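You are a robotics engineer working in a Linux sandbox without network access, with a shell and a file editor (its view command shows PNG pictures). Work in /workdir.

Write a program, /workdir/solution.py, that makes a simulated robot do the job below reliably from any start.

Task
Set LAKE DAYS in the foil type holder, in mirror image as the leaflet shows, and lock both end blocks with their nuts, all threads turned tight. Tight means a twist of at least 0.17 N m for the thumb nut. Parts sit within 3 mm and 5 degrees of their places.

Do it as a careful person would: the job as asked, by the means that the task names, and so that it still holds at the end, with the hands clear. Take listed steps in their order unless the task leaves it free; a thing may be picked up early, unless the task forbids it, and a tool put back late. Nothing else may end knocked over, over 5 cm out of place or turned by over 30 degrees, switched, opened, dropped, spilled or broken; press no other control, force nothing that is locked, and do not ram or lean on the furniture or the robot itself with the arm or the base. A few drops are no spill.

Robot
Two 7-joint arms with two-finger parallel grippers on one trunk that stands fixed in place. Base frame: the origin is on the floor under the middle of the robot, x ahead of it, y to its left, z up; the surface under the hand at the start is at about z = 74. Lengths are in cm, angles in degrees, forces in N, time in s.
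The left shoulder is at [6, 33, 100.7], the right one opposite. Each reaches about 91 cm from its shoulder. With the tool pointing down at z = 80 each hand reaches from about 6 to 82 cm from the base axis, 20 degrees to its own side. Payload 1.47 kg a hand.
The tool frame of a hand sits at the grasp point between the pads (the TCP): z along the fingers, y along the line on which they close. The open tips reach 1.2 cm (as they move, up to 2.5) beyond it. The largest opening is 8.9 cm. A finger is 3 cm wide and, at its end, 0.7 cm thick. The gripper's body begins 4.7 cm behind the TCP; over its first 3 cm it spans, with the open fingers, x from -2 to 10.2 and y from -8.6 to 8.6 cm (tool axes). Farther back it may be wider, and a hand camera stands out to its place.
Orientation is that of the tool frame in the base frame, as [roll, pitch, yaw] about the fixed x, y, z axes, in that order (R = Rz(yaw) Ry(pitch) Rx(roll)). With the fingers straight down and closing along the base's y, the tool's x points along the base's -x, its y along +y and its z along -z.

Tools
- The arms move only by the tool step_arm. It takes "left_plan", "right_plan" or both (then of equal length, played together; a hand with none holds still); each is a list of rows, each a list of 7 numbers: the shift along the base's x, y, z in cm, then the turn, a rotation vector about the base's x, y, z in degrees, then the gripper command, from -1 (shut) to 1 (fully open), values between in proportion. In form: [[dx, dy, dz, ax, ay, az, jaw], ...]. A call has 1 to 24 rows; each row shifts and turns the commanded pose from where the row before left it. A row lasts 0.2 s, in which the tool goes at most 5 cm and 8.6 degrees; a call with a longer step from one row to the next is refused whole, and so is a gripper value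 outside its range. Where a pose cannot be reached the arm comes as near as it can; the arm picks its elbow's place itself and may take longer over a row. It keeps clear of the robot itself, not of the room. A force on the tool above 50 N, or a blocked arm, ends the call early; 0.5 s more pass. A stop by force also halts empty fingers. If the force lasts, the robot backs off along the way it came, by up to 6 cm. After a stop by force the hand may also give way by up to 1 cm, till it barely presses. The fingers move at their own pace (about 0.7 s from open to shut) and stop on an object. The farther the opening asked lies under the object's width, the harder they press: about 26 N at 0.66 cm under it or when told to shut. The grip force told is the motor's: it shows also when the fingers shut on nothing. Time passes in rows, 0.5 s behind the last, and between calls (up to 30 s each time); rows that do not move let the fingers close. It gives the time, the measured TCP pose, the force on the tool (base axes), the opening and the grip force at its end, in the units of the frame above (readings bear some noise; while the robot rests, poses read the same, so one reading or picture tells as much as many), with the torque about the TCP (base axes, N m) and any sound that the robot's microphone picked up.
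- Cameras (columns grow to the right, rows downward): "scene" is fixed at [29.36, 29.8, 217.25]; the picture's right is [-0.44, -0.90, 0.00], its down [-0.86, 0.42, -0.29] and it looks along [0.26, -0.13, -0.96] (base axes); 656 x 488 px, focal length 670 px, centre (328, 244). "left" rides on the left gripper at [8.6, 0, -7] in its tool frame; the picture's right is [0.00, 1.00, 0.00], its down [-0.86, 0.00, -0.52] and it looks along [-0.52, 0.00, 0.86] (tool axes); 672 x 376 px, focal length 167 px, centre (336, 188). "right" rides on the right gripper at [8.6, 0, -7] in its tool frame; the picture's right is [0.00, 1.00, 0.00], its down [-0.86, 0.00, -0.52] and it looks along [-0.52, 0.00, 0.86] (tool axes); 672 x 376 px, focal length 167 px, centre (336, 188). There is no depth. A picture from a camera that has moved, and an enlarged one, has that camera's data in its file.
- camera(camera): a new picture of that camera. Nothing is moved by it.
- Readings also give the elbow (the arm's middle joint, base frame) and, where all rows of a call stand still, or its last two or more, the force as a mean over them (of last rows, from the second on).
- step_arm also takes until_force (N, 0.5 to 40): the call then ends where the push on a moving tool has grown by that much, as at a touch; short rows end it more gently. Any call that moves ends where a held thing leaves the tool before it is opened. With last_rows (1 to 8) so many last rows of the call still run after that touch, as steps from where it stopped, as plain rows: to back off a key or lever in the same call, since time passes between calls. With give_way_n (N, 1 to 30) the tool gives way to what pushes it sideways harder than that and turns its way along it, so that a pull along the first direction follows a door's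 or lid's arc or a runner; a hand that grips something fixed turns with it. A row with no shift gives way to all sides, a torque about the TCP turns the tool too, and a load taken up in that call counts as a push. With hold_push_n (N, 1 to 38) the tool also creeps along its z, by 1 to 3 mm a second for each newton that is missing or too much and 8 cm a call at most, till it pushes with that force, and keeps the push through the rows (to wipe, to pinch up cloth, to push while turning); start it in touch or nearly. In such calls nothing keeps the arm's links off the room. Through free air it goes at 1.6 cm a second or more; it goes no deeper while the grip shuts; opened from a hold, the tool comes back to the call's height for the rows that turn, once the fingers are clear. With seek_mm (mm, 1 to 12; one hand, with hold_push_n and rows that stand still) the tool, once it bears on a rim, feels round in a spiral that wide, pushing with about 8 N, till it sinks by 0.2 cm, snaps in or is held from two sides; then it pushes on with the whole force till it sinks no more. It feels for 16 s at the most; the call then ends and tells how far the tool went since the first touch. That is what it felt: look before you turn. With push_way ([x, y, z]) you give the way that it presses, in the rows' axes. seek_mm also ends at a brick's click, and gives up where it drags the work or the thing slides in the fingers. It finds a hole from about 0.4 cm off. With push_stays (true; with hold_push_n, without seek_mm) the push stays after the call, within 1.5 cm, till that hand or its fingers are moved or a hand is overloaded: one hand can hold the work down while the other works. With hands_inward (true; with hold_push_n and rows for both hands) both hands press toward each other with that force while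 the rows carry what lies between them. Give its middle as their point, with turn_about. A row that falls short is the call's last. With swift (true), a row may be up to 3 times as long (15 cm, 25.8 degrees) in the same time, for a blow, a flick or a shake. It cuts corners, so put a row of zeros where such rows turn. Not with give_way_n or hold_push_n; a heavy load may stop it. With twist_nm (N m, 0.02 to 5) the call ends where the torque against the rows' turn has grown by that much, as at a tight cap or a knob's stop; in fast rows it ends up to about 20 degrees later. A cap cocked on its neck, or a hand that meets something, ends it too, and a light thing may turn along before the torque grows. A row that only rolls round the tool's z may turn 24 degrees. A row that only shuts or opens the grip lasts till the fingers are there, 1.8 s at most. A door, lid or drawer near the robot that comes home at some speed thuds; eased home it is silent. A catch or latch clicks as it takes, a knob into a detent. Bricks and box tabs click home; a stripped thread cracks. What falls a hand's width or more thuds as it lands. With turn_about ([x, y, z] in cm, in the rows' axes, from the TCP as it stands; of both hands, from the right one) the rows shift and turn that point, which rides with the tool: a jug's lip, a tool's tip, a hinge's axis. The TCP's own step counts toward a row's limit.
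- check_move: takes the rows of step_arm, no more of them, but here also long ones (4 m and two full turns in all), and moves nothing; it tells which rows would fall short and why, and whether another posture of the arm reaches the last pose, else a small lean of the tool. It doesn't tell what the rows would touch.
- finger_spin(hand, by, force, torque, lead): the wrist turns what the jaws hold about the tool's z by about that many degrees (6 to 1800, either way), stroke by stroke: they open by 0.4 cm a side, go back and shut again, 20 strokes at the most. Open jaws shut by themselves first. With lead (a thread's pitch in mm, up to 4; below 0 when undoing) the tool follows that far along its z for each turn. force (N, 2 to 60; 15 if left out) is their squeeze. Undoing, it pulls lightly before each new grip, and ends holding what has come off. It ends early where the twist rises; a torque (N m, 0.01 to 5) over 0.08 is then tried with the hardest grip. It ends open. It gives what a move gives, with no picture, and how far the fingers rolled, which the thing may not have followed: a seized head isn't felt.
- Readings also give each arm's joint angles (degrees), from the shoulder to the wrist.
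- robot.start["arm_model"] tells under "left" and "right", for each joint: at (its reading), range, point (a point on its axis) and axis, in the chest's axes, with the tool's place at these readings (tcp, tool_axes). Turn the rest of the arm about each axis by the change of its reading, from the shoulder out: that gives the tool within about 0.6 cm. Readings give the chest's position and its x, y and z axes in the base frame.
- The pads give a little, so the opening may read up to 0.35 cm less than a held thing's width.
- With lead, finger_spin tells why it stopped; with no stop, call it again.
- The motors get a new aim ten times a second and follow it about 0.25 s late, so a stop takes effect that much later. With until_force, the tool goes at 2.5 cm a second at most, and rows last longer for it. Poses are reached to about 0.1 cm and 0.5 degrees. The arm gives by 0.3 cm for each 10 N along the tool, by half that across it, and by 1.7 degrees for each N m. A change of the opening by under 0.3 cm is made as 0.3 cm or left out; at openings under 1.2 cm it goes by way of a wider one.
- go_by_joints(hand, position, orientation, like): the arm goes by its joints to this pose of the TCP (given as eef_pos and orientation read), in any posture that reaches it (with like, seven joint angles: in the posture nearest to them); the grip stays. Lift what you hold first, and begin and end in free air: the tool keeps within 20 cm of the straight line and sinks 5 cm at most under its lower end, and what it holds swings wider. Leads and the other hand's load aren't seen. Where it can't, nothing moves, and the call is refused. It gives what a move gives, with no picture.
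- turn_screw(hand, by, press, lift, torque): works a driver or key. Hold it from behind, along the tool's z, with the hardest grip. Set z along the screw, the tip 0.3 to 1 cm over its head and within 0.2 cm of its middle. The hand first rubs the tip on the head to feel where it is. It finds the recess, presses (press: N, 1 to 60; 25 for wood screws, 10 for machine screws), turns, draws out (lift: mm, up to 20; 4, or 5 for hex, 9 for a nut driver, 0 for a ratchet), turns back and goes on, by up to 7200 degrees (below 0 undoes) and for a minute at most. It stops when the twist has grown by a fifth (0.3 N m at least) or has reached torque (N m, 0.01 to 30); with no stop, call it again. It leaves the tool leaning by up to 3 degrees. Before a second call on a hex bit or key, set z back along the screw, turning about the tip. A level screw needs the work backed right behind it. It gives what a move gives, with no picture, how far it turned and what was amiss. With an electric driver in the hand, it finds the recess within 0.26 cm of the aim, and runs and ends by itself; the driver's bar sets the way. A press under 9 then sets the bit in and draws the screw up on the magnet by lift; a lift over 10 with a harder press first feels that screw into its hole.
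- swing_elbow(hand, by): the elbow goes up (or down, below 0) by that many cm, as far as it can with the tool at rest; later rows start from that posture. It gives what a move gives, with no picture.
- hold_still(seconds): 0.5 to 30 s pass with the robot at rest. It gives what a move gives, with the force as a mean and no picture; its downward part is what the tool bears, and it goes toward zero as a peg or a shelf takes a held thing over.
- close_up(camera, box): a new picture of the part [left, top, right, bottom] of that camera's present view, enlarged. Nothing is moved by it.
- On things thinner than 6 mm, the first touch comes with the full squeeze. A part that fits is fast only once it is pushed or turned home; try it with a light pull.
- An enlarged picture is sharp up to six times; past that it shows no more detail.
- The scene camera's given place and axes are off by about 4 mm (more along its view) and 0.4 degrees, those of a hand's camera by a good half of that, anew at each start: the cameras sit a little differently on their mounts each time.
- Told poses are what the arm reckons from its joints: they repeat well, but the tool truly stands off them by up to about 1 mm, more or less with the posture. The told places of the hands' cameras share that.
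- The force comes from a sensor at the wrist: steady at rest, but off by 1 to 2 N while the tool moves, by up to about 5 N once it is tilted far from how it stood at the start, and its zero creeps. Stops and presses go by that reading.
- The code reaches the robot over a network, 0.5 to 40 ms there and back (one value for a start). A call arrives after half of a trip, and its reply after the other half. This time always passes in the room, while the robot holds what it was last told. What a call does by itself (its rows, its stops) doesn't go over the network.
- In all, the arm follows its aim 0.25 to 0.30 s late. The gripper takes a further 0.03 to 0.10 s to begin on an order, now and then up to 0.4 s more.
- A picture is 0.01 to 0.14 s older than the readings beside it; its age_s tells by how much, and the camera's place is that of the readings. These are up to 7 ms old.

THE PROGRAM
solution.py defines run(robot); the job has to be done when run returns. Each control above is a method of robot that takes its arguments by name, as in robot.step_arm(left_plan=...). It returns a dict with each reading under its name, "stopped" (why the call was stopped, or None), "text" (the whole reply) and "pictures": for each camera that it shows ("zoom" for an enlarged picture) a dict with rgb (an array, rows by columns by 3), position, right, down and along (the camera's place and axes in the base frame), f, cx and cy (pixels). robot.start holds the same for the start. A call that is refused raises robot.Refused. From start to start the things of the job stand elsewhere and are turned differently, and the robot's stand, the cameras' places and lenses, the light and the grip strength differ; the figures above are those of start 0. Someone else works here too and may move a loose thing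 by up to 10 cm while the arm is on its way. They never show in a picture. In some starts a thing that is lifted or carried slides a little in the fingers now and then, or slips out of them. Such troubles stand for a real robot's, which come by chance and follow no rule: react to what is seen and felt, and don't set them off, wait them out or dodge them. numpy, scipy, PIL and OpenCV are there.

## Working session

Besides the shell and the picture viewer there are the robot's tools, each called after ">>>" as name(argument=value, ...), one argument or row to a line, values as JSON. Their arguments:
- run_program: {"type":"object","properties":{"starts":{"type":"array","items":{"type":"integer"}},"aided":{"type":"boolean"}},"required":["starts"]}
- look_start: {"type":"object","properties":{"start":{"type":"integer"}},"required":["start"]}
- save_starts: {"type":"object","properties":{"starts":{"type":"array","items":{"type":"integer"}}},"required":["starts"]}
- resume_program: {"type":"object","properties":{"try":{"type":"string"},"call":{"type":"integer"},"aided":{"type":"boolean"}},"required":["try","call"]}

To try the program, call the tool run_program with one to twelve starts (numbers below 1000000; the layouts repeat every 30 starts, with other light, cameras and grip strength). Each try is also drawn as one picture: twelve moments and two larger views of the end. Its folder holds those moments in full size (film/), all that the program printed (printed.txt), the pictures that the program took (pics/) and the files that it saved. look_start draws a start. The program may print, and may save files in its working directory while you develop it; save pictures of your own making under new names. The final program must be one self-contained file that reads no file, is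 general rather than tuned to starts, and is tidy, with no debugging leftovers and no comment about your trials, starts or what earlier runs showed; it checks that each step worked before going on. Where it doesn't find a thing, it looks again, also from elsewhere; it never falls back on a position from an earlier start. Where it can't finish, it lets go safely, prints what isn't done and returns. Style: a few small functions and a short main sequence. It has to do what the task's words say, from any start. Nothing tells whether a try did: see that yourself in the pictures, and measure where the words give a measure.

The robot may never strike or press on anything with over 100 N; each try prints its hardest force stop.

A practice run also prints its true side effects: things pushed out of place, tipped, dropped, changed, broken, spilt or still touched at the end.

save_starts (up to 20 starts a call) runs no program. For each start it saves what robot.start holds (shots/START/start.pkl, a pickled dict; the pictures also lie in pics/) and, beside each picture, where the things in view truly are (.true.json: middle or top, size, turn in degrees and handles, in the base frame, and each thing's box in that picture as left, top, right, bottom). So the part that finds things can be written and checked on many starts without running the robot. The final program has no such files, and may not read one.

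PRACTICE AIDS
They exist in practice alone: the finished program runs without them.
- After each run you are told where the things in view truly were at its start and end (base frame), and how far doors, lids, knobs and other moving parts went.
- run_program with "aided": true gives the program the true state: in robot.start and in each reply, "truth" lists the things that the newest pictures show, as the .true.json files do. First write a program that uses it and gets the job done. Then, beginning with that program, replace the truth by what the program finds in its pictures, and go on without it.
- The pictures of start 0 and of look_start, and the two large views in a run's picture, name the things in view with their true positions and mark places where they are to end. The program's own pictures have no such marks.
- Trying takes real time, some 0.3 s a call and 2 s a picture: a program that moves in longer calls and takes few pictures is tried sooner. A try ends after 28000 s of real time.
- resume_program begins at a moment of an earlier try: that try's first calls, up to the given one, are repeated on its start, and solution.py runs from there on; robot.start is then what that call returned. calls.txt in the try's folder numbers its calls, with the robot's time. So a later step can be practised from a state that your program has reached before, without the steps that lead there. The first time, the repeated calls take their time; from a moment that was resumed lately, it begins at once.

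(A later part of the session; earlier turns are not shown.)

>>> run_program(
  starts=[42,46,50,51,55,56,57,58,59,40,52,30],
)

```text
start 42: the program ran to its end; ended at 1165 s after 644 calls; force stops 0; side effects: none; picture: runs/019_start42/film.png
truly, at the start (base frame, cm): letter l type middle [52.9, 0.7, 76.4], turned -52.0 degrees; letter a type middle [53.5, -8.9, 76.4], turned 83.0 degrees; letter k type middle [69.8, 21.8, 76.4], turned 39.0 degrees; letter e type middle [73.9, -27.5, 76.4], turned -178.0 degrees; word space middle [77.8, -32.1, 76.2], turned -34.0 degrees; letter d type middle [47.1, 14.8, 75.2], turned -82.0 degrees; letter a type middle [57.7, 21.7, 76.8], turned 107.0 degrees; letter y type middle [49.1, -16.4, 76.4], turned 124.0 degrees; letter s type middle [75.0, -42.5, 76.4], turned -109.0 degrees; end block middle [72.5, -33.4, 76.5], turned -90.0 degrees; end block middle [72.5, 32.6, 76.5], turned -90.0 degrees; thumb nut middle [74.1, -20.6, 75.8], turned -80.0 degrees; thumb nut middle [40.9, 19.8, 74.6], turned -10.0 degrees; letter n type middle [55.8, 26.0, 76.8], turned -90.0 degrees; type holder middle [65.2, -1.5, 77.0], turned -90.0 degrees; letter f type middle [62.2, 20.2, 76.8], turned -90.0 degrees
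truly, at the end (base frame, cm): letter l type middle [52.9, 0.7, 76.4], turned -52.0 degrees; letter a type middle [53.5, -8.9, 76.4], turned 83.0 degrees; letter k type middle [69.8, 21.8, 76.4], turned 39.0 degrees; letter e type middle [73.9, -27.5, 76.4], turned -178.0 degrees; word space middle [77.8, -32.1, 76.2], turned -34.0 degrees; letter d type middle [47.1, 14.8, 75.2], turned -82.0 degrees; letter a type middle [57.7, 21.7, 76.8], turned 107.0 degrees; letter y type middle [49.1, -16.4, 76.4], turned 124.0 degrees; letter s type middle [75.0, -42.5, 76.4], turned -109.0 degrees; end block middle [60.0, -12.9, 77.3], turned -90.0 degrees; end block middle [72.5, 32.6, 76.5], turned -90.0 degrees; thumb nut middle [59.9, -14.0, 78.4], turned -98.0 degrees; thumb nut middle [40.9, 19.8, 74.6], turned -10.0 degrees; letter r type middle [55.8, -34.8, 76.8], turned -90.0 degrees; letter n type middle [55.8, 26.0, 76.8], turned -90.0 degrees
13 mishaps
set 1 sim 1165 real 2286 pics 355

start 46: the program ran to its end; ended at 967 s after 435 calls; force stops 0; side effects: none; picture: runs/019_start46/film.png
truly, at the start (base frame, cm): letter l type middle [54.4, 29.4, 76.4], turned -92.0 degrees; letter a type middle [76.9, -14.8, 76.4], turned -123.0 degrees; letter k type middle [78.2, -2.2, 76.4], turned -169.0 degrees; letter e type middle [60.9, -52.6, 76.4], turned -173.0 degrees; word space middle [75.9, -28.7, 76.2], turned 44.0 degrees; letter d type middle [49.6, 8.1, 76.4], turned 22.0 degrees; letter a type middle [49.8, 21.0, 76.4], turned 158.0 degrees; letter y type middle [71.4, -52.6, 76.4], turned -118.0 degrees; letter s type middle [53.5, -34.8, 76.8], turned 167.0 degrees; end block middle [72.5, -43.4, 76.5], turned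 -90.0 degrees; end block middle [72.5, 22.6, 76.5], turned -90.0 degrees; thumb nut middle [70.3, -37.3, 75.8], turned -176.0 degrees; thumb nut middle [77.2, 24.2, 75.8], turned 112.0 degrees; letter n type middle [55.8, 16.0, 76.8], turned -90.0 degrees; type holder middle [65.2, -11.5, 77.0], turned -90.0 degrees; letter r type middle [55.8, -44.8, 76.8], turned -90.0 degrees
truly, at the end (base frame, cm): letter l type middle [60.0, -19.6, 78.0], turned -90.0 degrees; letter a type middle [60.0, -17.6, 78.0], turned -90.0 degrees; letter k type middle [60.0, -15.5, 78.0], turned -90.0 degrees; letter e type middle [60.0, -13.6, 78.0], turned -90.0 degrees; word space middle [60.0, -12.1, 77.8], turned 90.0 degrees; letter d type middle [60.0, -10.3, 78.0], turned -90.0 degrees; letter a type middle [60.0, -8.1, 78.0], turned -90.0 degrees; letter y type middle [59.9, -5.8, 78.0], turned -90.0 degrees; letter s type middle [60.0, -3.6, 78.0], turned -90.0 degrees; end block middle [60.0, -22.9, 77.3], turned -90.0 degrees; end block middle [60.0, -0.1, 77.3], turned 90.0 degrees; thumb nut middle [60.0, -23.9, 78.4], turned 180.0 degrees; thumb nut middle [60.0, 1.0, 78.4], turned 80.0 degrees; letter r type middle [55.8, -44.8, 76.8], turned -90.0 degrees
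1 mishaps
set 13 sim 966 real 1932 pics 175

start 50: the program ran to its end; ended at 922 s after 389 calls; force stops 0; side effects: none; picture: runs/019_start50/film.png
truly, at the start (base frame, cm): letter l type middle [64.7, 39.1, 75.2], turned 23.0 degrees; letter a type middle [54.7, -46.7, 76.4], turned 108.0 degrees; letter k type middle [56.1, 35.3, 76.4], turned -109.0 degrees; letter e type middle [51.7, -9.6, 76.4], turned 140.0 degrees; word space middle [74.1, -45.7, 76.2], turned -138.0 degrees; letter d type middle [64.7, 20.6, 76.8], turned 98.0 degrees; letter a type middle [68.1, 14.1, 76.4], turned 157.0 degrees; letter y type middle [53.3, -15.0, 76.4], turned 26.0 degrees; letter s type middle [46.1, -22.8, 75.2], turned -102.0 degrees; end block middle [72.5, -38.4, 76.5], turned -90.0 degrees; end block middle [72.5, 27.6, 76.5], turned -90.0 degrees; thumb nut middle [52.1, -22.3, 75.8], turned 58.0 degrees; thumb nut middle [34.5, 19.6, 74.6], turned 51.0 degrees; letter n type middle [55.8, 21.0, 76.8], turned -90.0 degrees; letter f type middle [62.2, 15.2, 76.8], turned -90.0 degrees; type holder middle [65.2, -6.5, 77.0], turned -90.0 degrees
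truly, at the end (base frame, cm): letter l type middle [60.0, -14.6, 78.0], turned -90.0 degrees; letter a type middle [60.0, -12.7, 78.0], turned -90.0 degrees; letter k type middle [60.0, -10.5, 78.0], turned -90.0 degrees; letter e type middle [60.0, -8.6, 78.0], turned -90.0 degrees; word space middle [60.0, -7.1, 77.8], turned -90.0 degrees; letter d type middle [60.0, -5.4, 78.0], turned -90.0 degrees; letter a type middle [60.0, -3.2, 78.0], turned -90.0 degrees; letter y type middle [60.0, -0.9, 78.0], turned -90.0 degrees; letter s type middle [60.0, 1.2, 78.0], turned -90.0 degrees; end block middle [60.1, -17.9, 77.3], turned -90.0 degrees; end block middle [60.0, 4.9, 77.3], turned 90.0 degrees; thumb nut middle [60.0, -18.9, 78.4], turned -37.0 degrees; thumb nut middle [60.0, 6.0, 78.4], turned 32.0 degrees; letter r type middle [55.8, -39.8, 76.8], turned -90.0 degrees; letter n type middle [55.8, 21.0, 76.8], turned -90.0 degrees
0 mishaps
set 13 sim 922 real 1955 pics 148

start 51: the program ran to its end; ended at 899 s after 390 calls; force stops 0; side effects: none; picture: runs/019_start51/film.png
truly, at the start (base frame, cm): letter l type middle [54.4, 39.3, 76.4], turned 18.0 degrees; letter a type middle [53.0, -11.5, 76.4], turned 70.0 degrees; letter k type middle [66.8, 41.4, 76.4], turned 83.0 degrees; letter e type middle [45.9, -23.9, 75.2], turned -29.0 degrees; word space middle [49.7, -35.4, 76.2], turned -89.0 degrees; letter d type middle [69.3, 37.6, 76.4], turned 177.0 degrees; letter a type middle [69.0, 27.0, 76.4], turned 180.0 degrees; letter y type middle [62.4, -33.5, 76.8], turned 48.0 degrees; letter s type middle [47.3, -10.3, 75.2], turned -89.0 degrees; end block middle [72.5, -33.4, 76.5], turned -90.0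 degrees; end block middle [72.5, 32.6, 76.5], turned -90.0 degrees; thumb nut middle [49.6, -1.4, 75.8], turned 150.0 degrees; thumb nut middle [49.9, 23.4, 75.8], turned 12.0 degrees; letter n type middle [55.8, 26.0, 76.8], turned -90.0 degrees; letter f type middle [62.2, 20.2, 76.8], turned -90.0 degrees; type holder middle [65.2, -1.5, 77.0], turned -90.0 degrees
truly, at the end (base frame, cm): letter l type middle [60.0, -9.6, 78.0], turned -90.0 degrees; letter a type middle [60.0, -7.7, 78.0], turned -90.0 degrees; letter k type middle [60.0, -5.5, 78.0], turned -90.0 degrees; letter e type middle [60.0, -3.6, 78.0], turned -90.0 degrees; word space middle [60.0, -2.1, 77.8], turned 90.0 degrees; letter d type middle [60.0, -0.4, 78.0], turned -90.0 degrees; letter a type middle [60.0, 1.8, 78.0], turned -90.0 degrees; letter y type middle [60.0, 4.1, 78.0], turned -90.0 degrees; letter s type middle [60.0, 6.3, 78.0], turned -90.0 degrees; end block middle [60.0, -12.9, 77.3], turned -90.0 degrees; end block middle [60.0, 9.9, 77.3], turned 90.0 degrees; thumb nut middle [60.0, -13.9, 78.4], turned 118.0 degrees; thumb nut middle [60.0, 11.0, 78.4], turned -4.0 degrees; letter r type middle [55.8, -34.8, 76.8], turned -90.0 degrees; letter n type middle [55.8, 26.0, 76.8], turned -90.0 degrees
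0 mishaps
set 13 sim 899 real 1976 pics 147

start 55: the program ran to its end; ended at 1272 s after 540 calls; force stops 0; side effects: none; picture: runs/019_start55/film.png
truly, at the start (base frame, cm): letter l type middle [45.6, 25.5, 75.2], turned 81.0 degrees; letter a type middle [57.2, -28.7, 76.8], turned 134.0 degrees; letter k type middle [49.1, 21.3, 76.4], turned 106.0 degrees; letter e type middle [49.3, -29.4, 76.4], turned 104.0 degrees; word space middle [53.1, -4.0, 76.2], turned 105.0 degrees; letter d type middle [46.2, 15.2, 75.1], turned -106.0 degrees; letter a type middle [76.7, 29.8, 76.4], turned 45.0 degrees; letter y type middle [57.6, -22.3, 76.8], turned -159.0 degrees; letter s type middle [78.0, -20.6, 76.4], turned -127.0 degrees; end block middle [72.5, -33.4, 76.5], turned -90.0 degrees; end block middle [72.5, 32.6, 76.5], turned -90.0 degrees; thumb nut middle [61.1, -43.4, 75.8], turned -15.0 degrees; thumb nut middle [50.9, 7.5, 75.8], turned -177.0 degrees; letter n type middle [55.8, 26.0, 76.8], turned -90.0 degrees; letter r type middle [55.8, -34.8, 76.8], turned -90.0 degrees; type holder middle [65.2, -1.5, 77.0], turned -90.0 degrees
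truly, at the end (base frame, cm): letter l type middle [60.0, -9.6, 78.0], turned -90.0 degrees; letter a type middle [60.0, -7.7, 78.0], turned -90.0 degrees; letter k type middle [60.0, -5.5, 78.0], turned -90.0 degrees; letter e type middle [60.0, -3.6, 78.0], turned -90.0 degrees; word space middle [60.0, -2.0, 77.8], turned 90.0 degrees; letter d type middle [60.0, -0.4, 78.0], turned -90.0 degrees; letter a type middle [60.0, 1.8, 78.0], turned -90.0 degrees; letter y type middle [60.0, 4.1, 78.0], turned -90.0 degrees; letter s type middle [60.0, 6.3, 78.0], turned -90.0 degrees; end block middle [60.0, -12.9, 77.3], turned -90.0 degrees; end block middle [60.0, 9.9, 77.3], turned 90.0 degrees; thumb nut middle [60.0, -13.9, 78.4], turned -17.0 degrees; thumb nut middle [60.0, 11.0, 78.4], turned -179.0 degrees; letter r type middle [55.8, -34.8, 76.8], turned -90.0 degrees; letter n type middle [55.8, 26.0, 76.8], turned -90.0 degrees
2 mishaps
set 13 sim 1272 real 2568 pics 212

start 56: the program ran to its end; ended at 967 s after 399 calls; force stops 0; side effects: none; picture: runs/019_start56/film.png
truly, at the start (base frame, cm): letter l type middle [71.6, 48.5, 74.8], turned -60.0 degrees; letter a type middle [49.8, -22.2, 76.4], turned -153.0 degrees; letter k type middle [61.8, 33.0, 76.8], turned 79.0 degrees; letter e type middle [68.4, -25.4, 76.4], turned 122.0 degrees; word space middle [77.6, -25.6, 76.2], turned -167.0 degrees; letter d type middle [49.9, 19.8, 76.4], turned -161.0 degrees; letter a type middle [49.7, 40.1, 76.4], turned -134.0 degrees; letter y type middle [52.1, -3.5, 76.4], turned 91.0 degrees; letter s type middle [56.1, -36.8, 76.4], turned -57.0 degrees; end block middle [72.5, -28.4, 76.5], turned -90.0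 degrees; end block middle [72.5, 37.6, 76.5], turned -90.0 degrees; thumb nut middle [62.8, -36.4, 75.8], turned 16.0 degrees; thumb nut middle [66.4, 43.2, 75.8], turned -156.0 degrees; letter n type middle [55.8, 31.0, 76.8], turned -90.0 degrees; letter f type middle [62.2, 25.2, 76.8], turned -90.0 degrees; letter r type middle [55.8, -29.8, 76.8], turned -90.0 degrees
truly, at the end (base frame, cm): letter l type middle [60.0, -4.6, 78.0], turned -90.0 degrees; letter a type middle [60.0, -2.7, 78.0], turned -90.0 degrees; letter k type middle [60.0, -0.5, 78.0], turned -90.0 degrees; letter e type middle [60.0, 1.4, 78.0], turned -90.0 degrees; word space middle [60.0, 2.9, 77.8], turned -90.0 degrees; letter d type middle [60.0, 4.6, 78.0], turned -90.0 degrees; letter a type middle [60.0, 6.8, 78.0], turned -90.0 degrees; letter y type middle [60.0, 9.1, 78.0], turned -90.0 degrees; letter s type middle [60.0, 11.3, 78.0], turned -90.0 degrees; end block middle [60.0, -7.9, 77.3], turned -90.0 degrees; end block middle [60.0, 14.8, 77.3], turned 90.0 degrees; thumb nut middle [60.0, -9.0, 78.4], turned -29.0 degrees; thumb nut middle [60.0, 15.9, 78.4], turned -129.0 degrees; letter n type middle [55.8, 31.0, 76.8], turned -90.0 degrees; letter r type middle [55.8, -29.8, 76.8], turned -90.0 degrees; letter f type middle [62.2, 25.2, 76.8], turned -90.0 degrees
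0 mishaps
set 13 sim 967 real 2013 pics 149

start 57: the program ran to its end; ended at 1278 s after 570 calls; force stops 0; side effects: none; picture: runs/019_start57/film.png
truly, at the start (base frame, cm): letter l type middle [54.1, 38.2, 76.4], turned 102.0 degrees; letter a type middle [61.2, -25.6, 76.8], turned -71.0 degrees; letter k type middle [73.1, 29.2, 76.4], turned -107.0 degrees; letter e type middle [76.5, -38.0, 76.4], turned 102.0 degrees; word space middle [51.0, -22.7, 75.0], turned -86.0 degrees; letter d type middle [52.3, 4.3, 75.7], turned 131.0 degrees; letter a type middle [51.9, 30.4, 75.2], turned -113.0 degrees; letter y type middle [57.8, -9.4, 76.4], turned 52.0 degrees; letter s type middle [73.8, -30.9, 76.1], turned 154.0 degrees; end block middle [77.5, -28.4, 76.5], turned -90.0 degrees; end block middle [77.5, 37.6, 76.5], turned -90.0 degrees; thumb nut middle [72.7, -13.9, 75.8], turned 6.0 degrees; thumb nut middle [54.2, 10.3, 75.8], turned 106.0 degrees; letter n type middle [60.8, 31.0, 76.8], turned -90.0 degrees; letter f type middle [67.2, 25.2, 76.8], turned -90.0 degrees; type holder middle [70.1, 3.5, 77.0], turned -90.0 degrees
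truly, at the end (base frame, cm): letter l type middle [65.0, -4.6, 78.0], turned -90.0 degrees; letter a type middle [65.0, -2.6, 78.0], turned -90.0 degrees; letter k type middle [65.0, -0.4, 78.0], turned -90.0 degrees; letter e type middle [65.0, 1.5, 78.0], turned -90.0 degrees; word space middle [65.0, 3.0, 77.8], turned -90.0 degrees; letter d type middle [65.0, 4.7, 78.0], turned -90.0 degrees; letter a type middle [65.0, 6.9, 78.0], turned -90.0 degrees; letter y type middle [65.0, 9.2, 78.0], turned -90.0 degrees; letter s type middle [65.0, 11.4, 78.0], turned -90.0 degrees; end block middle [65.0, -7.9, 77.3], turned -90.0 degrees; end block middle [65.0, 14.8, 77.3], turned 90.0 degrees; thumb nut middle [65.0, -8.9, 78.4], turned 41.0 degrees; thumb nut middle [65.0, 16.0, 78.4], turned 106.0 degrees; letter n type middle [60.8, 31.0, 76.8], turned -90.0 degrees; letter r type middle [60.8, -29.8, 76.8], turned -90.0 degrees
2 mishaps
set 13 sim 1278 real 2560 pics 222

start 58: the program ran to its end; ended at 1314 s after 555 calls; force stops 0; side effects: none; picture: runs/019_start58/film.png
truly, at the start (base frame, cm): letter l type middle [77.8, 33.5, 76.4], turned 36.0 degrees; letter a type middle [60.6, -27.0, 76.8], turned 92.0 degrees; letter k type middle [66.0, 32.8, 76.4], turned 60.0 degrees; letter e type middle [51.1, -10.6, 75.2], turned -77.0 degrees; word space middle [55.3, -30.7, 76.2], turned 154.0 degrees; letter d type middle [79.7, 21.2, 76.4], turned 133.0 degrees; letter a type middle [71.7, 38.7, 75.2], turned -19.0 degrees; letter y type middle [57.6, -6.3, 76.4], turned -7.0 degrees; letter s type middle [70.2, -47.0, 76.4], turned 50.0 degrees; end block middle [77.5, -38.4, 76.5], turned -90.0 degrees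; end block middle [77.5, 27.6, 76.5], turned -90.0 degrees; thumb nut middle [56.5, -10.6, 75.8], turned 119.0 degrees; thumb nut middle [73.6, 16.3, 75.8], turned 28.0 degrees; letter n type middle [60.8, 21.0, 76.8], turned -90.0 degrees; letter f type middle [67.2, 15.2, 76.8], turned -90.0 degrees; type holder middle [70.2, -6.5, 77.0], turned -90.0 degrees
truly, at the end (base frame, cm): letter l type middle [65.0, -14.6, 78.0], turned -90.0 degrees; letter a type middle [65.0, -12.7, 78.0], turned -90.0 degrees; letter k type middle [65.0, -10.5, 78.0], turned -90.0 degrees; letter e type middle [65.0, -8.6, 78.0], turned -90.0 degrees; word space middle [65.0, -7.1, 77.8], turned -90.0 degrees; letter d type middle [65.0, -5.3, 78.0], turned -90.0 degrees; letter a type middle [65.0, -3.1, 78.0], turned -90.0 degrees; letter y type middle [65.0, -0.8, 78.0], turned -90.0 degrees; letter s type middle [65.0, 1.3, 78.0], turned -90.0 degrees; end block middle [65.0, -17.9, 77.3], turned -90.0 degrees; end block middle [65.0, 4.8, 77.3], turned 90.0 degrees; thumb nut middle [65.0, -19.0, 78.4], turned 88.0 degrees; thumb nut middle [65.0, 5.9, 78.4], turned -3.0 degrees; letter r type middle [60.8, -39.8, 76.8], turned -90.0 degrees
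1 mishaps
set 13 sim 1314 real 2592 pics 203

start 59: the program ran to its end; ended at 1775 s after 706 calls; force stops 0; side effects: none; picture: runs/019_start59/film.png
truly, at the start (base frame, cm): letter l type middle [74.2, 34.2, 75.2], turned -6.0 degrees; letter a type middle [53.2, -32.1, 76.8], turned -2.0 degrees; letter k type middle [51.4, -10.6, 76.4], turned -26.0 degrees; letter e type middle [46.6, -41.5, 75.2], turned 129.0 degrees; word space middle [68.7, -28.3, 76.2], turned -164.0 degrees; letter d type middle [72.0, 7.9, 76.4], turned 69.0 degrees; letter a type middle [49.1, 8.4, 76.4], turned -38.0 degrees; letter y type middle [63.3, -53.0, 76.4], turned -144.0 degrees; letter s type middle [78.0, -38.3, 76.4], turned 110.0 degrees; end block middle [72.5, -43.4, 76.5], turned -90.0 degrees; end block middle [72.5, 22.6, 76.5], turned -90.0 degrees; thumb nut middle [77.1, -44.3, 75.8], turned -128.0 degrees; thumb nut middle [67.8, 23.4, 75.8], turned 156.0 degrees; letter n type middle [55.8, 16.0, 76.8], turned -90.0 degrees; letter f type middle [62.2, 10.2, 76.8], turned -90.0 degrees; type holder middle [65.2, -11.5, 77.0], turned -90.0 degrees
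truly, at the end (base frame, cm): letter l type middle [60.0, -19.6, 78.0], turned -90.0 degrees; letter a type middle [60.0, -17.7, 78.0], turned -90.0 degrees; letter k type middle [60.0, -15.5, 78.0], turned -90.0 degrees; letter e type middle [60.0, -13.6, 78.0], turned -90.0 degrees; word space middle [60.0, -12.1, 77.8], turned -90.0 degrees; letter d type middle [60.0, -10.3, 78.0], turned -90.0 degrees; letter a type middle [60.0, -8.1, 78.0], turned -90.0 degrees; letter y type middle [60.0, -5.8, 78.0], turned -89.0 degrees; letter s type middle [60.0, -3.7, 78.0], turned -90.0 degrees; end block middle [60.0, -22.9, 77.3], turned -90.0 degrees; end block middle [60.0, -0.2, 77.3], turned 90.0 degrees; thumb nut middle [60.0, -23.9, 78.4], turned -130.0 degrees; thumb nut middle [60.0, 1.0, 78.4], turned 132.0 degrees; letter r type middle [55.8, -44.8, 76.8], turned -90.0 degrees
4 mishaps
set 13 sim 1775 real 3491 pics 296

start 40: the program ran to its end; ended at 1214 s after 565 calls; force stops 0; side effects: none; picture: runs/019_start40/film.png
truly, at the start (base frame, cm): letter l type middle [52.9, 10.5, 76.4], turned 173.0 degrees; letter a type middle [46.6, -13.0, 75.1], turned 169.0 degrees; letter k type middle [68.8, 41.0, 76.4], turned 97.0 degrees; letter e type middle [66.4, -44.1, 76.4], turned -158.0 degrees; word space middle [53.4, -14.1, 76.2], turned -29.0 degrees; letter d type middle [71.8, 22.0, 76.4], turned 115.0 degrees; letter a type middle [56.2, 39.7, 76.4], turned -48.0 degrees; letter y type middle [50.2, -18.2, 76.4], turned -98.0 degrees; letter s type middle [60.5, -41.4, 76.4], turned 76.0 degrees; end block middle [72.5, -33.4, 76.5], turned -90.0 degrees; end block middle [72.5, 32.6, 76.5], turned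 -90.0 degrees; thumb nut middle [50.4, -2.4, 75.8], turned 66.0 degrees; thumb nut middle [47.2, 14.5, 75.1], turned -90.0 degrees; letter r type middle [55.8, -34.8, 76.8], turned -90.0 degrees; letter n type middle [55.8, 26.0, 76.8], turned -90.0 degrees; letter f type middle [62.2, 20.2, 76.8], turned -90.0 degrees
truly, at the end (base frame, cm): letter l type middle [60.0, -9.6, 78.0], turned -90.0 degrees; letter a type middle [60.0, -7.6, 78.0], turned -90.0 degrees; letter k type middle [60.0, -5.4, 78.0], turned -90.0 degrees; letter e type middle [60.0, -3.5, 78.0], turned -90.0 degrees; word space middle [60.0, -2.0, 77.8], turned -90.0 degrees; letter d type middle [60.0, -0.3, 78.0], turned -90.0 degrees; letter a type middle [60.0, 1.9, 78.0], turned -90.0 degrees; letter y type middle [60.0, 4.2, 78.0], turned -90.0 degrees; letter s type middle [60.0, 6.3, 78.0], turned -90.0 degrees; end block middle [60.0, -12.9, 77.3], turned -90.0 degrees; end block middle [60.0, 9.9, 77.3], turned 90.0 degrees; thumb nut middle [60.0, -13.9, 78.4], turned 34.0 degrees; thumb nut middle [60.0, 11.0, 78.4], turned 6.0 degrees; letter r type middle [55.8, -34.8, 76.8], turned -90.0 degrees; letter n type middle [55.8, 26.0, 76.8], turned -90.0 degrees
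3 mishaps
set 13 sim 1214 real 2488 pics 232

start 52: the program ran to its end; ended at 937 s after 395 calls; force stops 0; side effects: none; picture: runs/019_start52/film.png
truly, at the start (base frame, cm): letter l type middle [55.5, 7.7, 76.8], turned -4.0 degrees; letter a type middle [46.5, -41.0, 75.2], turned -1.0 degrees; letter k type middle [47.3, 22.2, 75.7], turned -64.0 degrees; letter e type middle [49.9, -45.0, 76.4], turned -114.0 degrees; word space middle [73.4, -30.2, 76.2], turned 171.0 degrees; letter d type middle [77.7, 10.4, 76.4], turned 122.0 degrees; letter a type middle [53.7, 31.3, 76.4], turned 137.0 degrees; letter y type middle [71.7, -35.8, 76.4], turned 117.0 degrees; letter s type middle [60.8, -53.6, 76.4], turned -164.0 degrees; end block middle [72.5, -43.4, 76.5], turned -90.0 degrees; end block middle [72.5, 22.6, 76.5], turned -90.0 degrees; thumb nut middle [71.7, -52.7, 75.8], turned -16.0 degrees; thumb nut middle [49.2, 1.3, 75.8], turned 152.0 degrees; letter n type middle [55.8, 16.0, 76.8], turned -90.0 degrees; letter f type middle [62.2, 10.2, 76.8], turned -90.0 degrees; letter r type middle [55.8, -44.8, 76.8], turned -90.0 degrees
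truly, at the end (base frame, cm): letter l type middle [60.0, -19.6, 78.0], turned -90.0 degrees; letter a type middle [60.0, -17.7, 78.0], turned -90.0 degrees; letter k type middle [60.0, -15.5, 78.0], turned -90.0 degrees; letter e type middle [60.0, -13.6, 78.0], turned -90.0 degrees; word space middle [60.0, -12.1, 77.8], turned -90.0 degrees; letter d type middle [60.0, -10.3, 78.0], turned -90.0 degrees; letter a type middle [60.0, -8.1, 78.0], turned -90.0 degrees; letter y type middle [60.0, -5.8, 78.0], turned -89.0 degrees; letter s type middle [60.0, -3.7, 78.0], turned -89.0 degrees; end block middle [60.0, -22.9, 77.3], turned -90.0 degrees; end block middle [60.0, -0.1, 77.3], turned 90.0 degrees; thumb nut middle [60.0, -23.9, 78.4], turned -17.0 degrees; thumb nut middle [60.0, 1.0, 78.4], turned 133.0 degrees; letter r type middle [55.8, -44.8, 76.8], turned -90.0 degrees
0 mishaps
set 13 sim 937 real 1868 pics 148

start 30: the program ran to its end; ended at 1540 s after 681 calls; force stops 0; side effects: none; picture: runs/019_start30/film.png
truly, at the start (base frame, cm): letter l type middle [72.5, 53.8, 74.8], turned 59.0 degrees; letter a type middle [52.2, -18.0, 75.2], turned -114.0 degrees; letter k type middle [62.5, 43.9, 76.8], turned -56.0 degrees; letter e type middle [65.1, -34.3, 76.4], turned 24.0 degrees; word space middle [50.8, -9.8, 75.0], turned -69.0 degrees; letter d type middle [82.0, 19.1, 76.4], turned -165.0 degrees; letter a type middle [73.2, 27.2, 76.4], turned 84.0 degrees; letter y type middle [58.4, 2.3, 76.4], turned -118.0 degrees; letter s type middle [69.1, -14.9, 76.8], turned 152.0 degrees; end block middle [77.5, -23.4, 76.5], turned -90.0 degrees; end block middle [77.5, 42.6, 76.5], turned -90.0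 degrees; thumb nut middle [58.5, -7.2, 75.8], turned -168.0 degrees; thumb nut middle [82.2, 49.7, 75.8], turned -95.0 degrees; letter n type middle [60.8, 36.0, 76.8], turned -90.0 degrees; letter r type middle [60.8, -24.8, 76.8], turned -90.0 degrees; type holder middle [70.1, 8.5, 77.0], turned -90.0 degrees
truly, at the end (base frame, cm): letter l type middle [65.0, 0.4, 78.0], turned -90.0 degrees; letter a type middle [65.0, 2.3, 78.0], turned -90.0 degrees; letter k type middle [65.0, 4.6, 78.0], turned -90.0 degrees; letter e type middle [65.0, 6.5, 78.0], turned -90.0 degrees; word space middle [65.0, 8.0, 77.8], turned -90.0 degrees; letter d type middle [65.0, 9.7, 78.0], turned -90.0 degrees; letter a type middle [65.0, 11.9, 78.0], turned -90.0 degrees; letter y type middle [65.0, 14.2, 78.0], turned -90.0 degrees; letter s type middle [65.0, 16.3, 78.0], turned -90.0 degrees; end block middle [65.0, -2.9, 77.3], turned -90.0 degrees; end block middle [65.0, 19.8, 77.3], turned 90.0 degrees; thumb nut middle [65.0, -3.9, 78.4], turned 51.0 degrees; thumb nut middle [65.0, 21.0, 78.4], turned 20.0 degrees; letter n type middle [60.8, 36.0, 76.8], turned -90.0 degrees; letter r type middle [60.8, -24.8, 76.8], turned -90.0 degrees
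3 mishaps
set 13 sim 1540 real 2932 pics 261
```

```bash
cd /workdir && cat runs/019_start42/log.txt | head -200
```

```text
[72s c48 p26]   inspect [-34.61  12.52  -0.5 ] 2 block 0.69 0.0 [ 0. -0.  1.]
[86s c53 p28]   inspect [31.79 12.46 -0.5 ] 2 block 0.72 0.0 [-0.  0.  1.]
[99s c58 p30]   inspect [-21.21 -19.07  -1.7 ] 2 nut 0.78 0.0 [-0.  0.  1.]
[114s c63 p32]   inspect [19.04 14.05 -0.5 ] 2 nut 0.76 0.0 [-0.  0.  1.]
[122s c67 p34]   inspect [30.6  17.76 -0.5 ] 2 space 0.72 0.0 [0. 0. 1.]
[122s c67 p34] HOLDER [59.9  -1.46 76.8 ] -90.05
[122s c67 p34] STOCK A:0.66 L:0.69 E:0.65 S:0.67 Y:0.70 K:0.63 R:0.72 A:0.66 D:0.70 F:0.67 N:0.70 block:0.69 block:0.72 nut:0.78 nut:0.76 space:0.72 {}
[122s c67 p34] STATE 0
[122s c67 p34] MOVE block right True [31.94 12.57 -0.25] 0.0 0.0 122.3
[127s c69 p35]   again block [0.04 0.02 0.  ] 0.22 0.77 0.0
[130s c70 p35]   grasp [-0.01  0.06 -0.04] [ 0.1  0.1 -0.1] False
[132s c71 p35]   grip 2.4 2.41 [0.  0.1 0. ]
[136s c74 p36]   hold block [-0.1  -0.01  0.14] -0.48 far 0.17 aside 0.02 0.75 0.0 2.41
[136s c75 p37]   holder [0.14 0.03] 0.16 0.69
[141s c78 p37]   lower [0.03 0.05 0.07] [0.4 0.1 0.7] 2.41 True
[148s c84 p40] row [ 0.08 -0.01  0.01] block:-0.04(0.65)
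[148s c84 p40] STATE 1
[148s c84 p40] MOVE nut right True [19.15 14.16 -0.95] 0.0 0.0 147.5
[151s c86 p41]   again nut [-0.04  0.05  0.  ] 0.03 0.76 0.0
[154s c87 p41]   grasp [-0.02  0.02 -0.01] [0.2 0.2 0. ] False
[156s c88 p41]   grip 2.4 2.41 [0.2 0.2 0. ]
[159s c91 p42]   hold nut [ 0.03  0.03 -0.05] -1.15 far -0.06 aside 0.04 0.71 0.0 2.41
[159s c92 p43]   holder [ 0.04 -0.01] 0.17 0.67
[164s c95 p43]   lower [-0.04  0.   -0.01] [ 0.3  0.6 -0.1] 2.41 True
[166s c97 p43] STATE 2
[173s c101 p45]   nut [12.47  0.08  2.31] 0.68
[176s c102 p45]   lower [-0.07  0.05 -0.04] [ 0.2  0.1 -0.2] 3.19 False
[237s c103 p45]   spin None [ 0.03  0.02 -0.3 ] [ 0.1  0.1 -0.2] 3.56
[307s c104 p45]   spin None [ 0.02  0.01 -0.59] [ 0.2  0.2 -0.2] 3.56
[371s c105 p45]   spin None [-0.04 -0.17 -0.64] [ 0.1  0.5 -0.2] 3.64
[435s c106 p45]   spin None [ 0.04 -0.07 -0.73] [ 0.   0.6 -0.2] 3.53
[444s c111 p47]   nut [12.51  0.06  1.74] 0.64
[444s c111 p47] TROUBLE the thumb nut does not bite this way up
[450s c117 p50] row [ 0.09 -0.02  0.01] block:-0.03(0.54)
[485s c150 p70] STATE 3
[485s c150 p70] MOVE nut right False [12.51  0.06  1.74] 60.0 30.0 484.6
[500s c152 p71]   again nut [0.02 0.01 0.  ] 0.02 0.73 0.0
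[503s c153 p71]   grasp [ 0.02  0.05 -0.03] [ 0.7  0.8 -0.1] False
[504s c154 p71]   grip 2.4 2.41 [0.8 0.8 0.2]
[505s c155 p71]    STOP step_arm stopped in row 4 (right hand): the held thing left the tool; the commanded pose is now the measured one
[505s c155 p71] TROUBLE a thumb nut is not in the fingers as it should be
[513s c161 p74] row [0.12 0.04 0.01] block:-0.00(0.60)
[564s c199 p96]   inspect [-13.51  -0.2    1.1 ] 2 nut 0.63 0.0 [-0.   -1.    0.03]
[564s c199 p96] STATE 4
[564s c199 p96] MOVE nut left False [-13.38  -0.36   0.34] 43.44 22.5 564.1
[574s c201 p97]   again nut [-0.01 -0.03  0.  ] 2.51 0.52 0.0
[577s c202 p97]   grasp [ 0.02 -0.    0.  ] [-1.1  0.9 -0.4] False
[578s c203 p97]   grip 2.4 1.68 [-1.2  0.9 -0.4]
[578s c203 p97] TROUBLE the fingers did not shut squarely on a thumb nut
[589s c210 p100] row [ 0.08 -0.07  0.01] block:-0.03(0.52)
[642s c249 p122]   inspect [-13.52  -0.22   1.1 ] 2 nut 0.66 0.0 [ 0.    1.   -0.03]
[642s c249 p122] STATE 5
[642s c249 p122] MOVE nut left False [-13.39  -0.14   0.31] 43.22 22.5 642.1
[652s c251 p123]   again nut [ 0.01 -0.05  0.  ] 0.64 0.53 0.0
[655s c252 p123]   grasp [-0.08 -0.03  0.05] [-1.4  1.  -0.3] False
[656s c253 p123]   grip 2.4 1.65 [-1.4  0.9  0. ]
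[656s c253 p123] TROUBLE the fingers did not shut squarely on a thumb nut
[667s c260 p126] row [ 0.09 -0.07  0.02] block:-0.03(0.54)
[716s c297 p148]   inspect [-13.51  -0.2    1.1 ] 2 nut 0.61 0.0 [-0.   -1.    0.05]
[716s c297 p148] STATE 6
[716s c297 p148] TROUBLE no grasp is free for a thumb nut
[733s c304 p151] row [ 0.09 -0.05  0.  ] block:-0.03(0.53)
[767s c337 p171] STATE 7
[767s c337 p171] TROUBLE no grasp is free for a thumb nut
[783s c343 p174] row [ 0.1  -0.08 -0.01] block:-0.03(0.52)
[815s c375 p194] STATE 8
[815s c375 p194] TROUBLE no grasp is free for a thumb nut
[830s c381 p197] row [ 0.1  -0.07 -0.02] block:-0.03(0.55)
[863s c413 p217] STATE 9
[863s c413 p217] TROUBLE no grasp is free for a thumb nut
[879s c419 p220] row [ 0.1  -0.05  0.02] block:-0.03(0.53)
[913s c452 p240] STATE 10
[913s c452 p240] TROUBLE no grasp is free for a thumb nut
[928s c458 p243] row [ 0.08 -0.07  0.  ] block:-0.03(0.55)
[960s c490 p263] STATE 11
[960s c490 p263] TROUBLE no grasp is free for a thumb nut
[976s c496 p266] row [ 0.09 -0.07  0.02] block:-0.03(0.51)
[1009s c528 p286] STATE 12
[1009s c528 p286] TROUBLE no grasp is free for a thumb nut
[1024s c534 p289] row [ 0.09 -0.05 -0.01] block:-0.03(0.52)
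[1059s c567 p309] STATE 13
[1059s c567 p309] TROUBLE no grasp is free for a thumb nut
[1074s c573 p312] row [ 0.1  -0.05  0.  ] block:-0.03(0.54)
[1107s c605 p332] STATE 14
[1107s c605 p332] TROUBLE no grasp is free for a thumb nut
[1123s c611 p335] row [ 0.1  -0.06 -0.02] block:-0.03(0.53)
```

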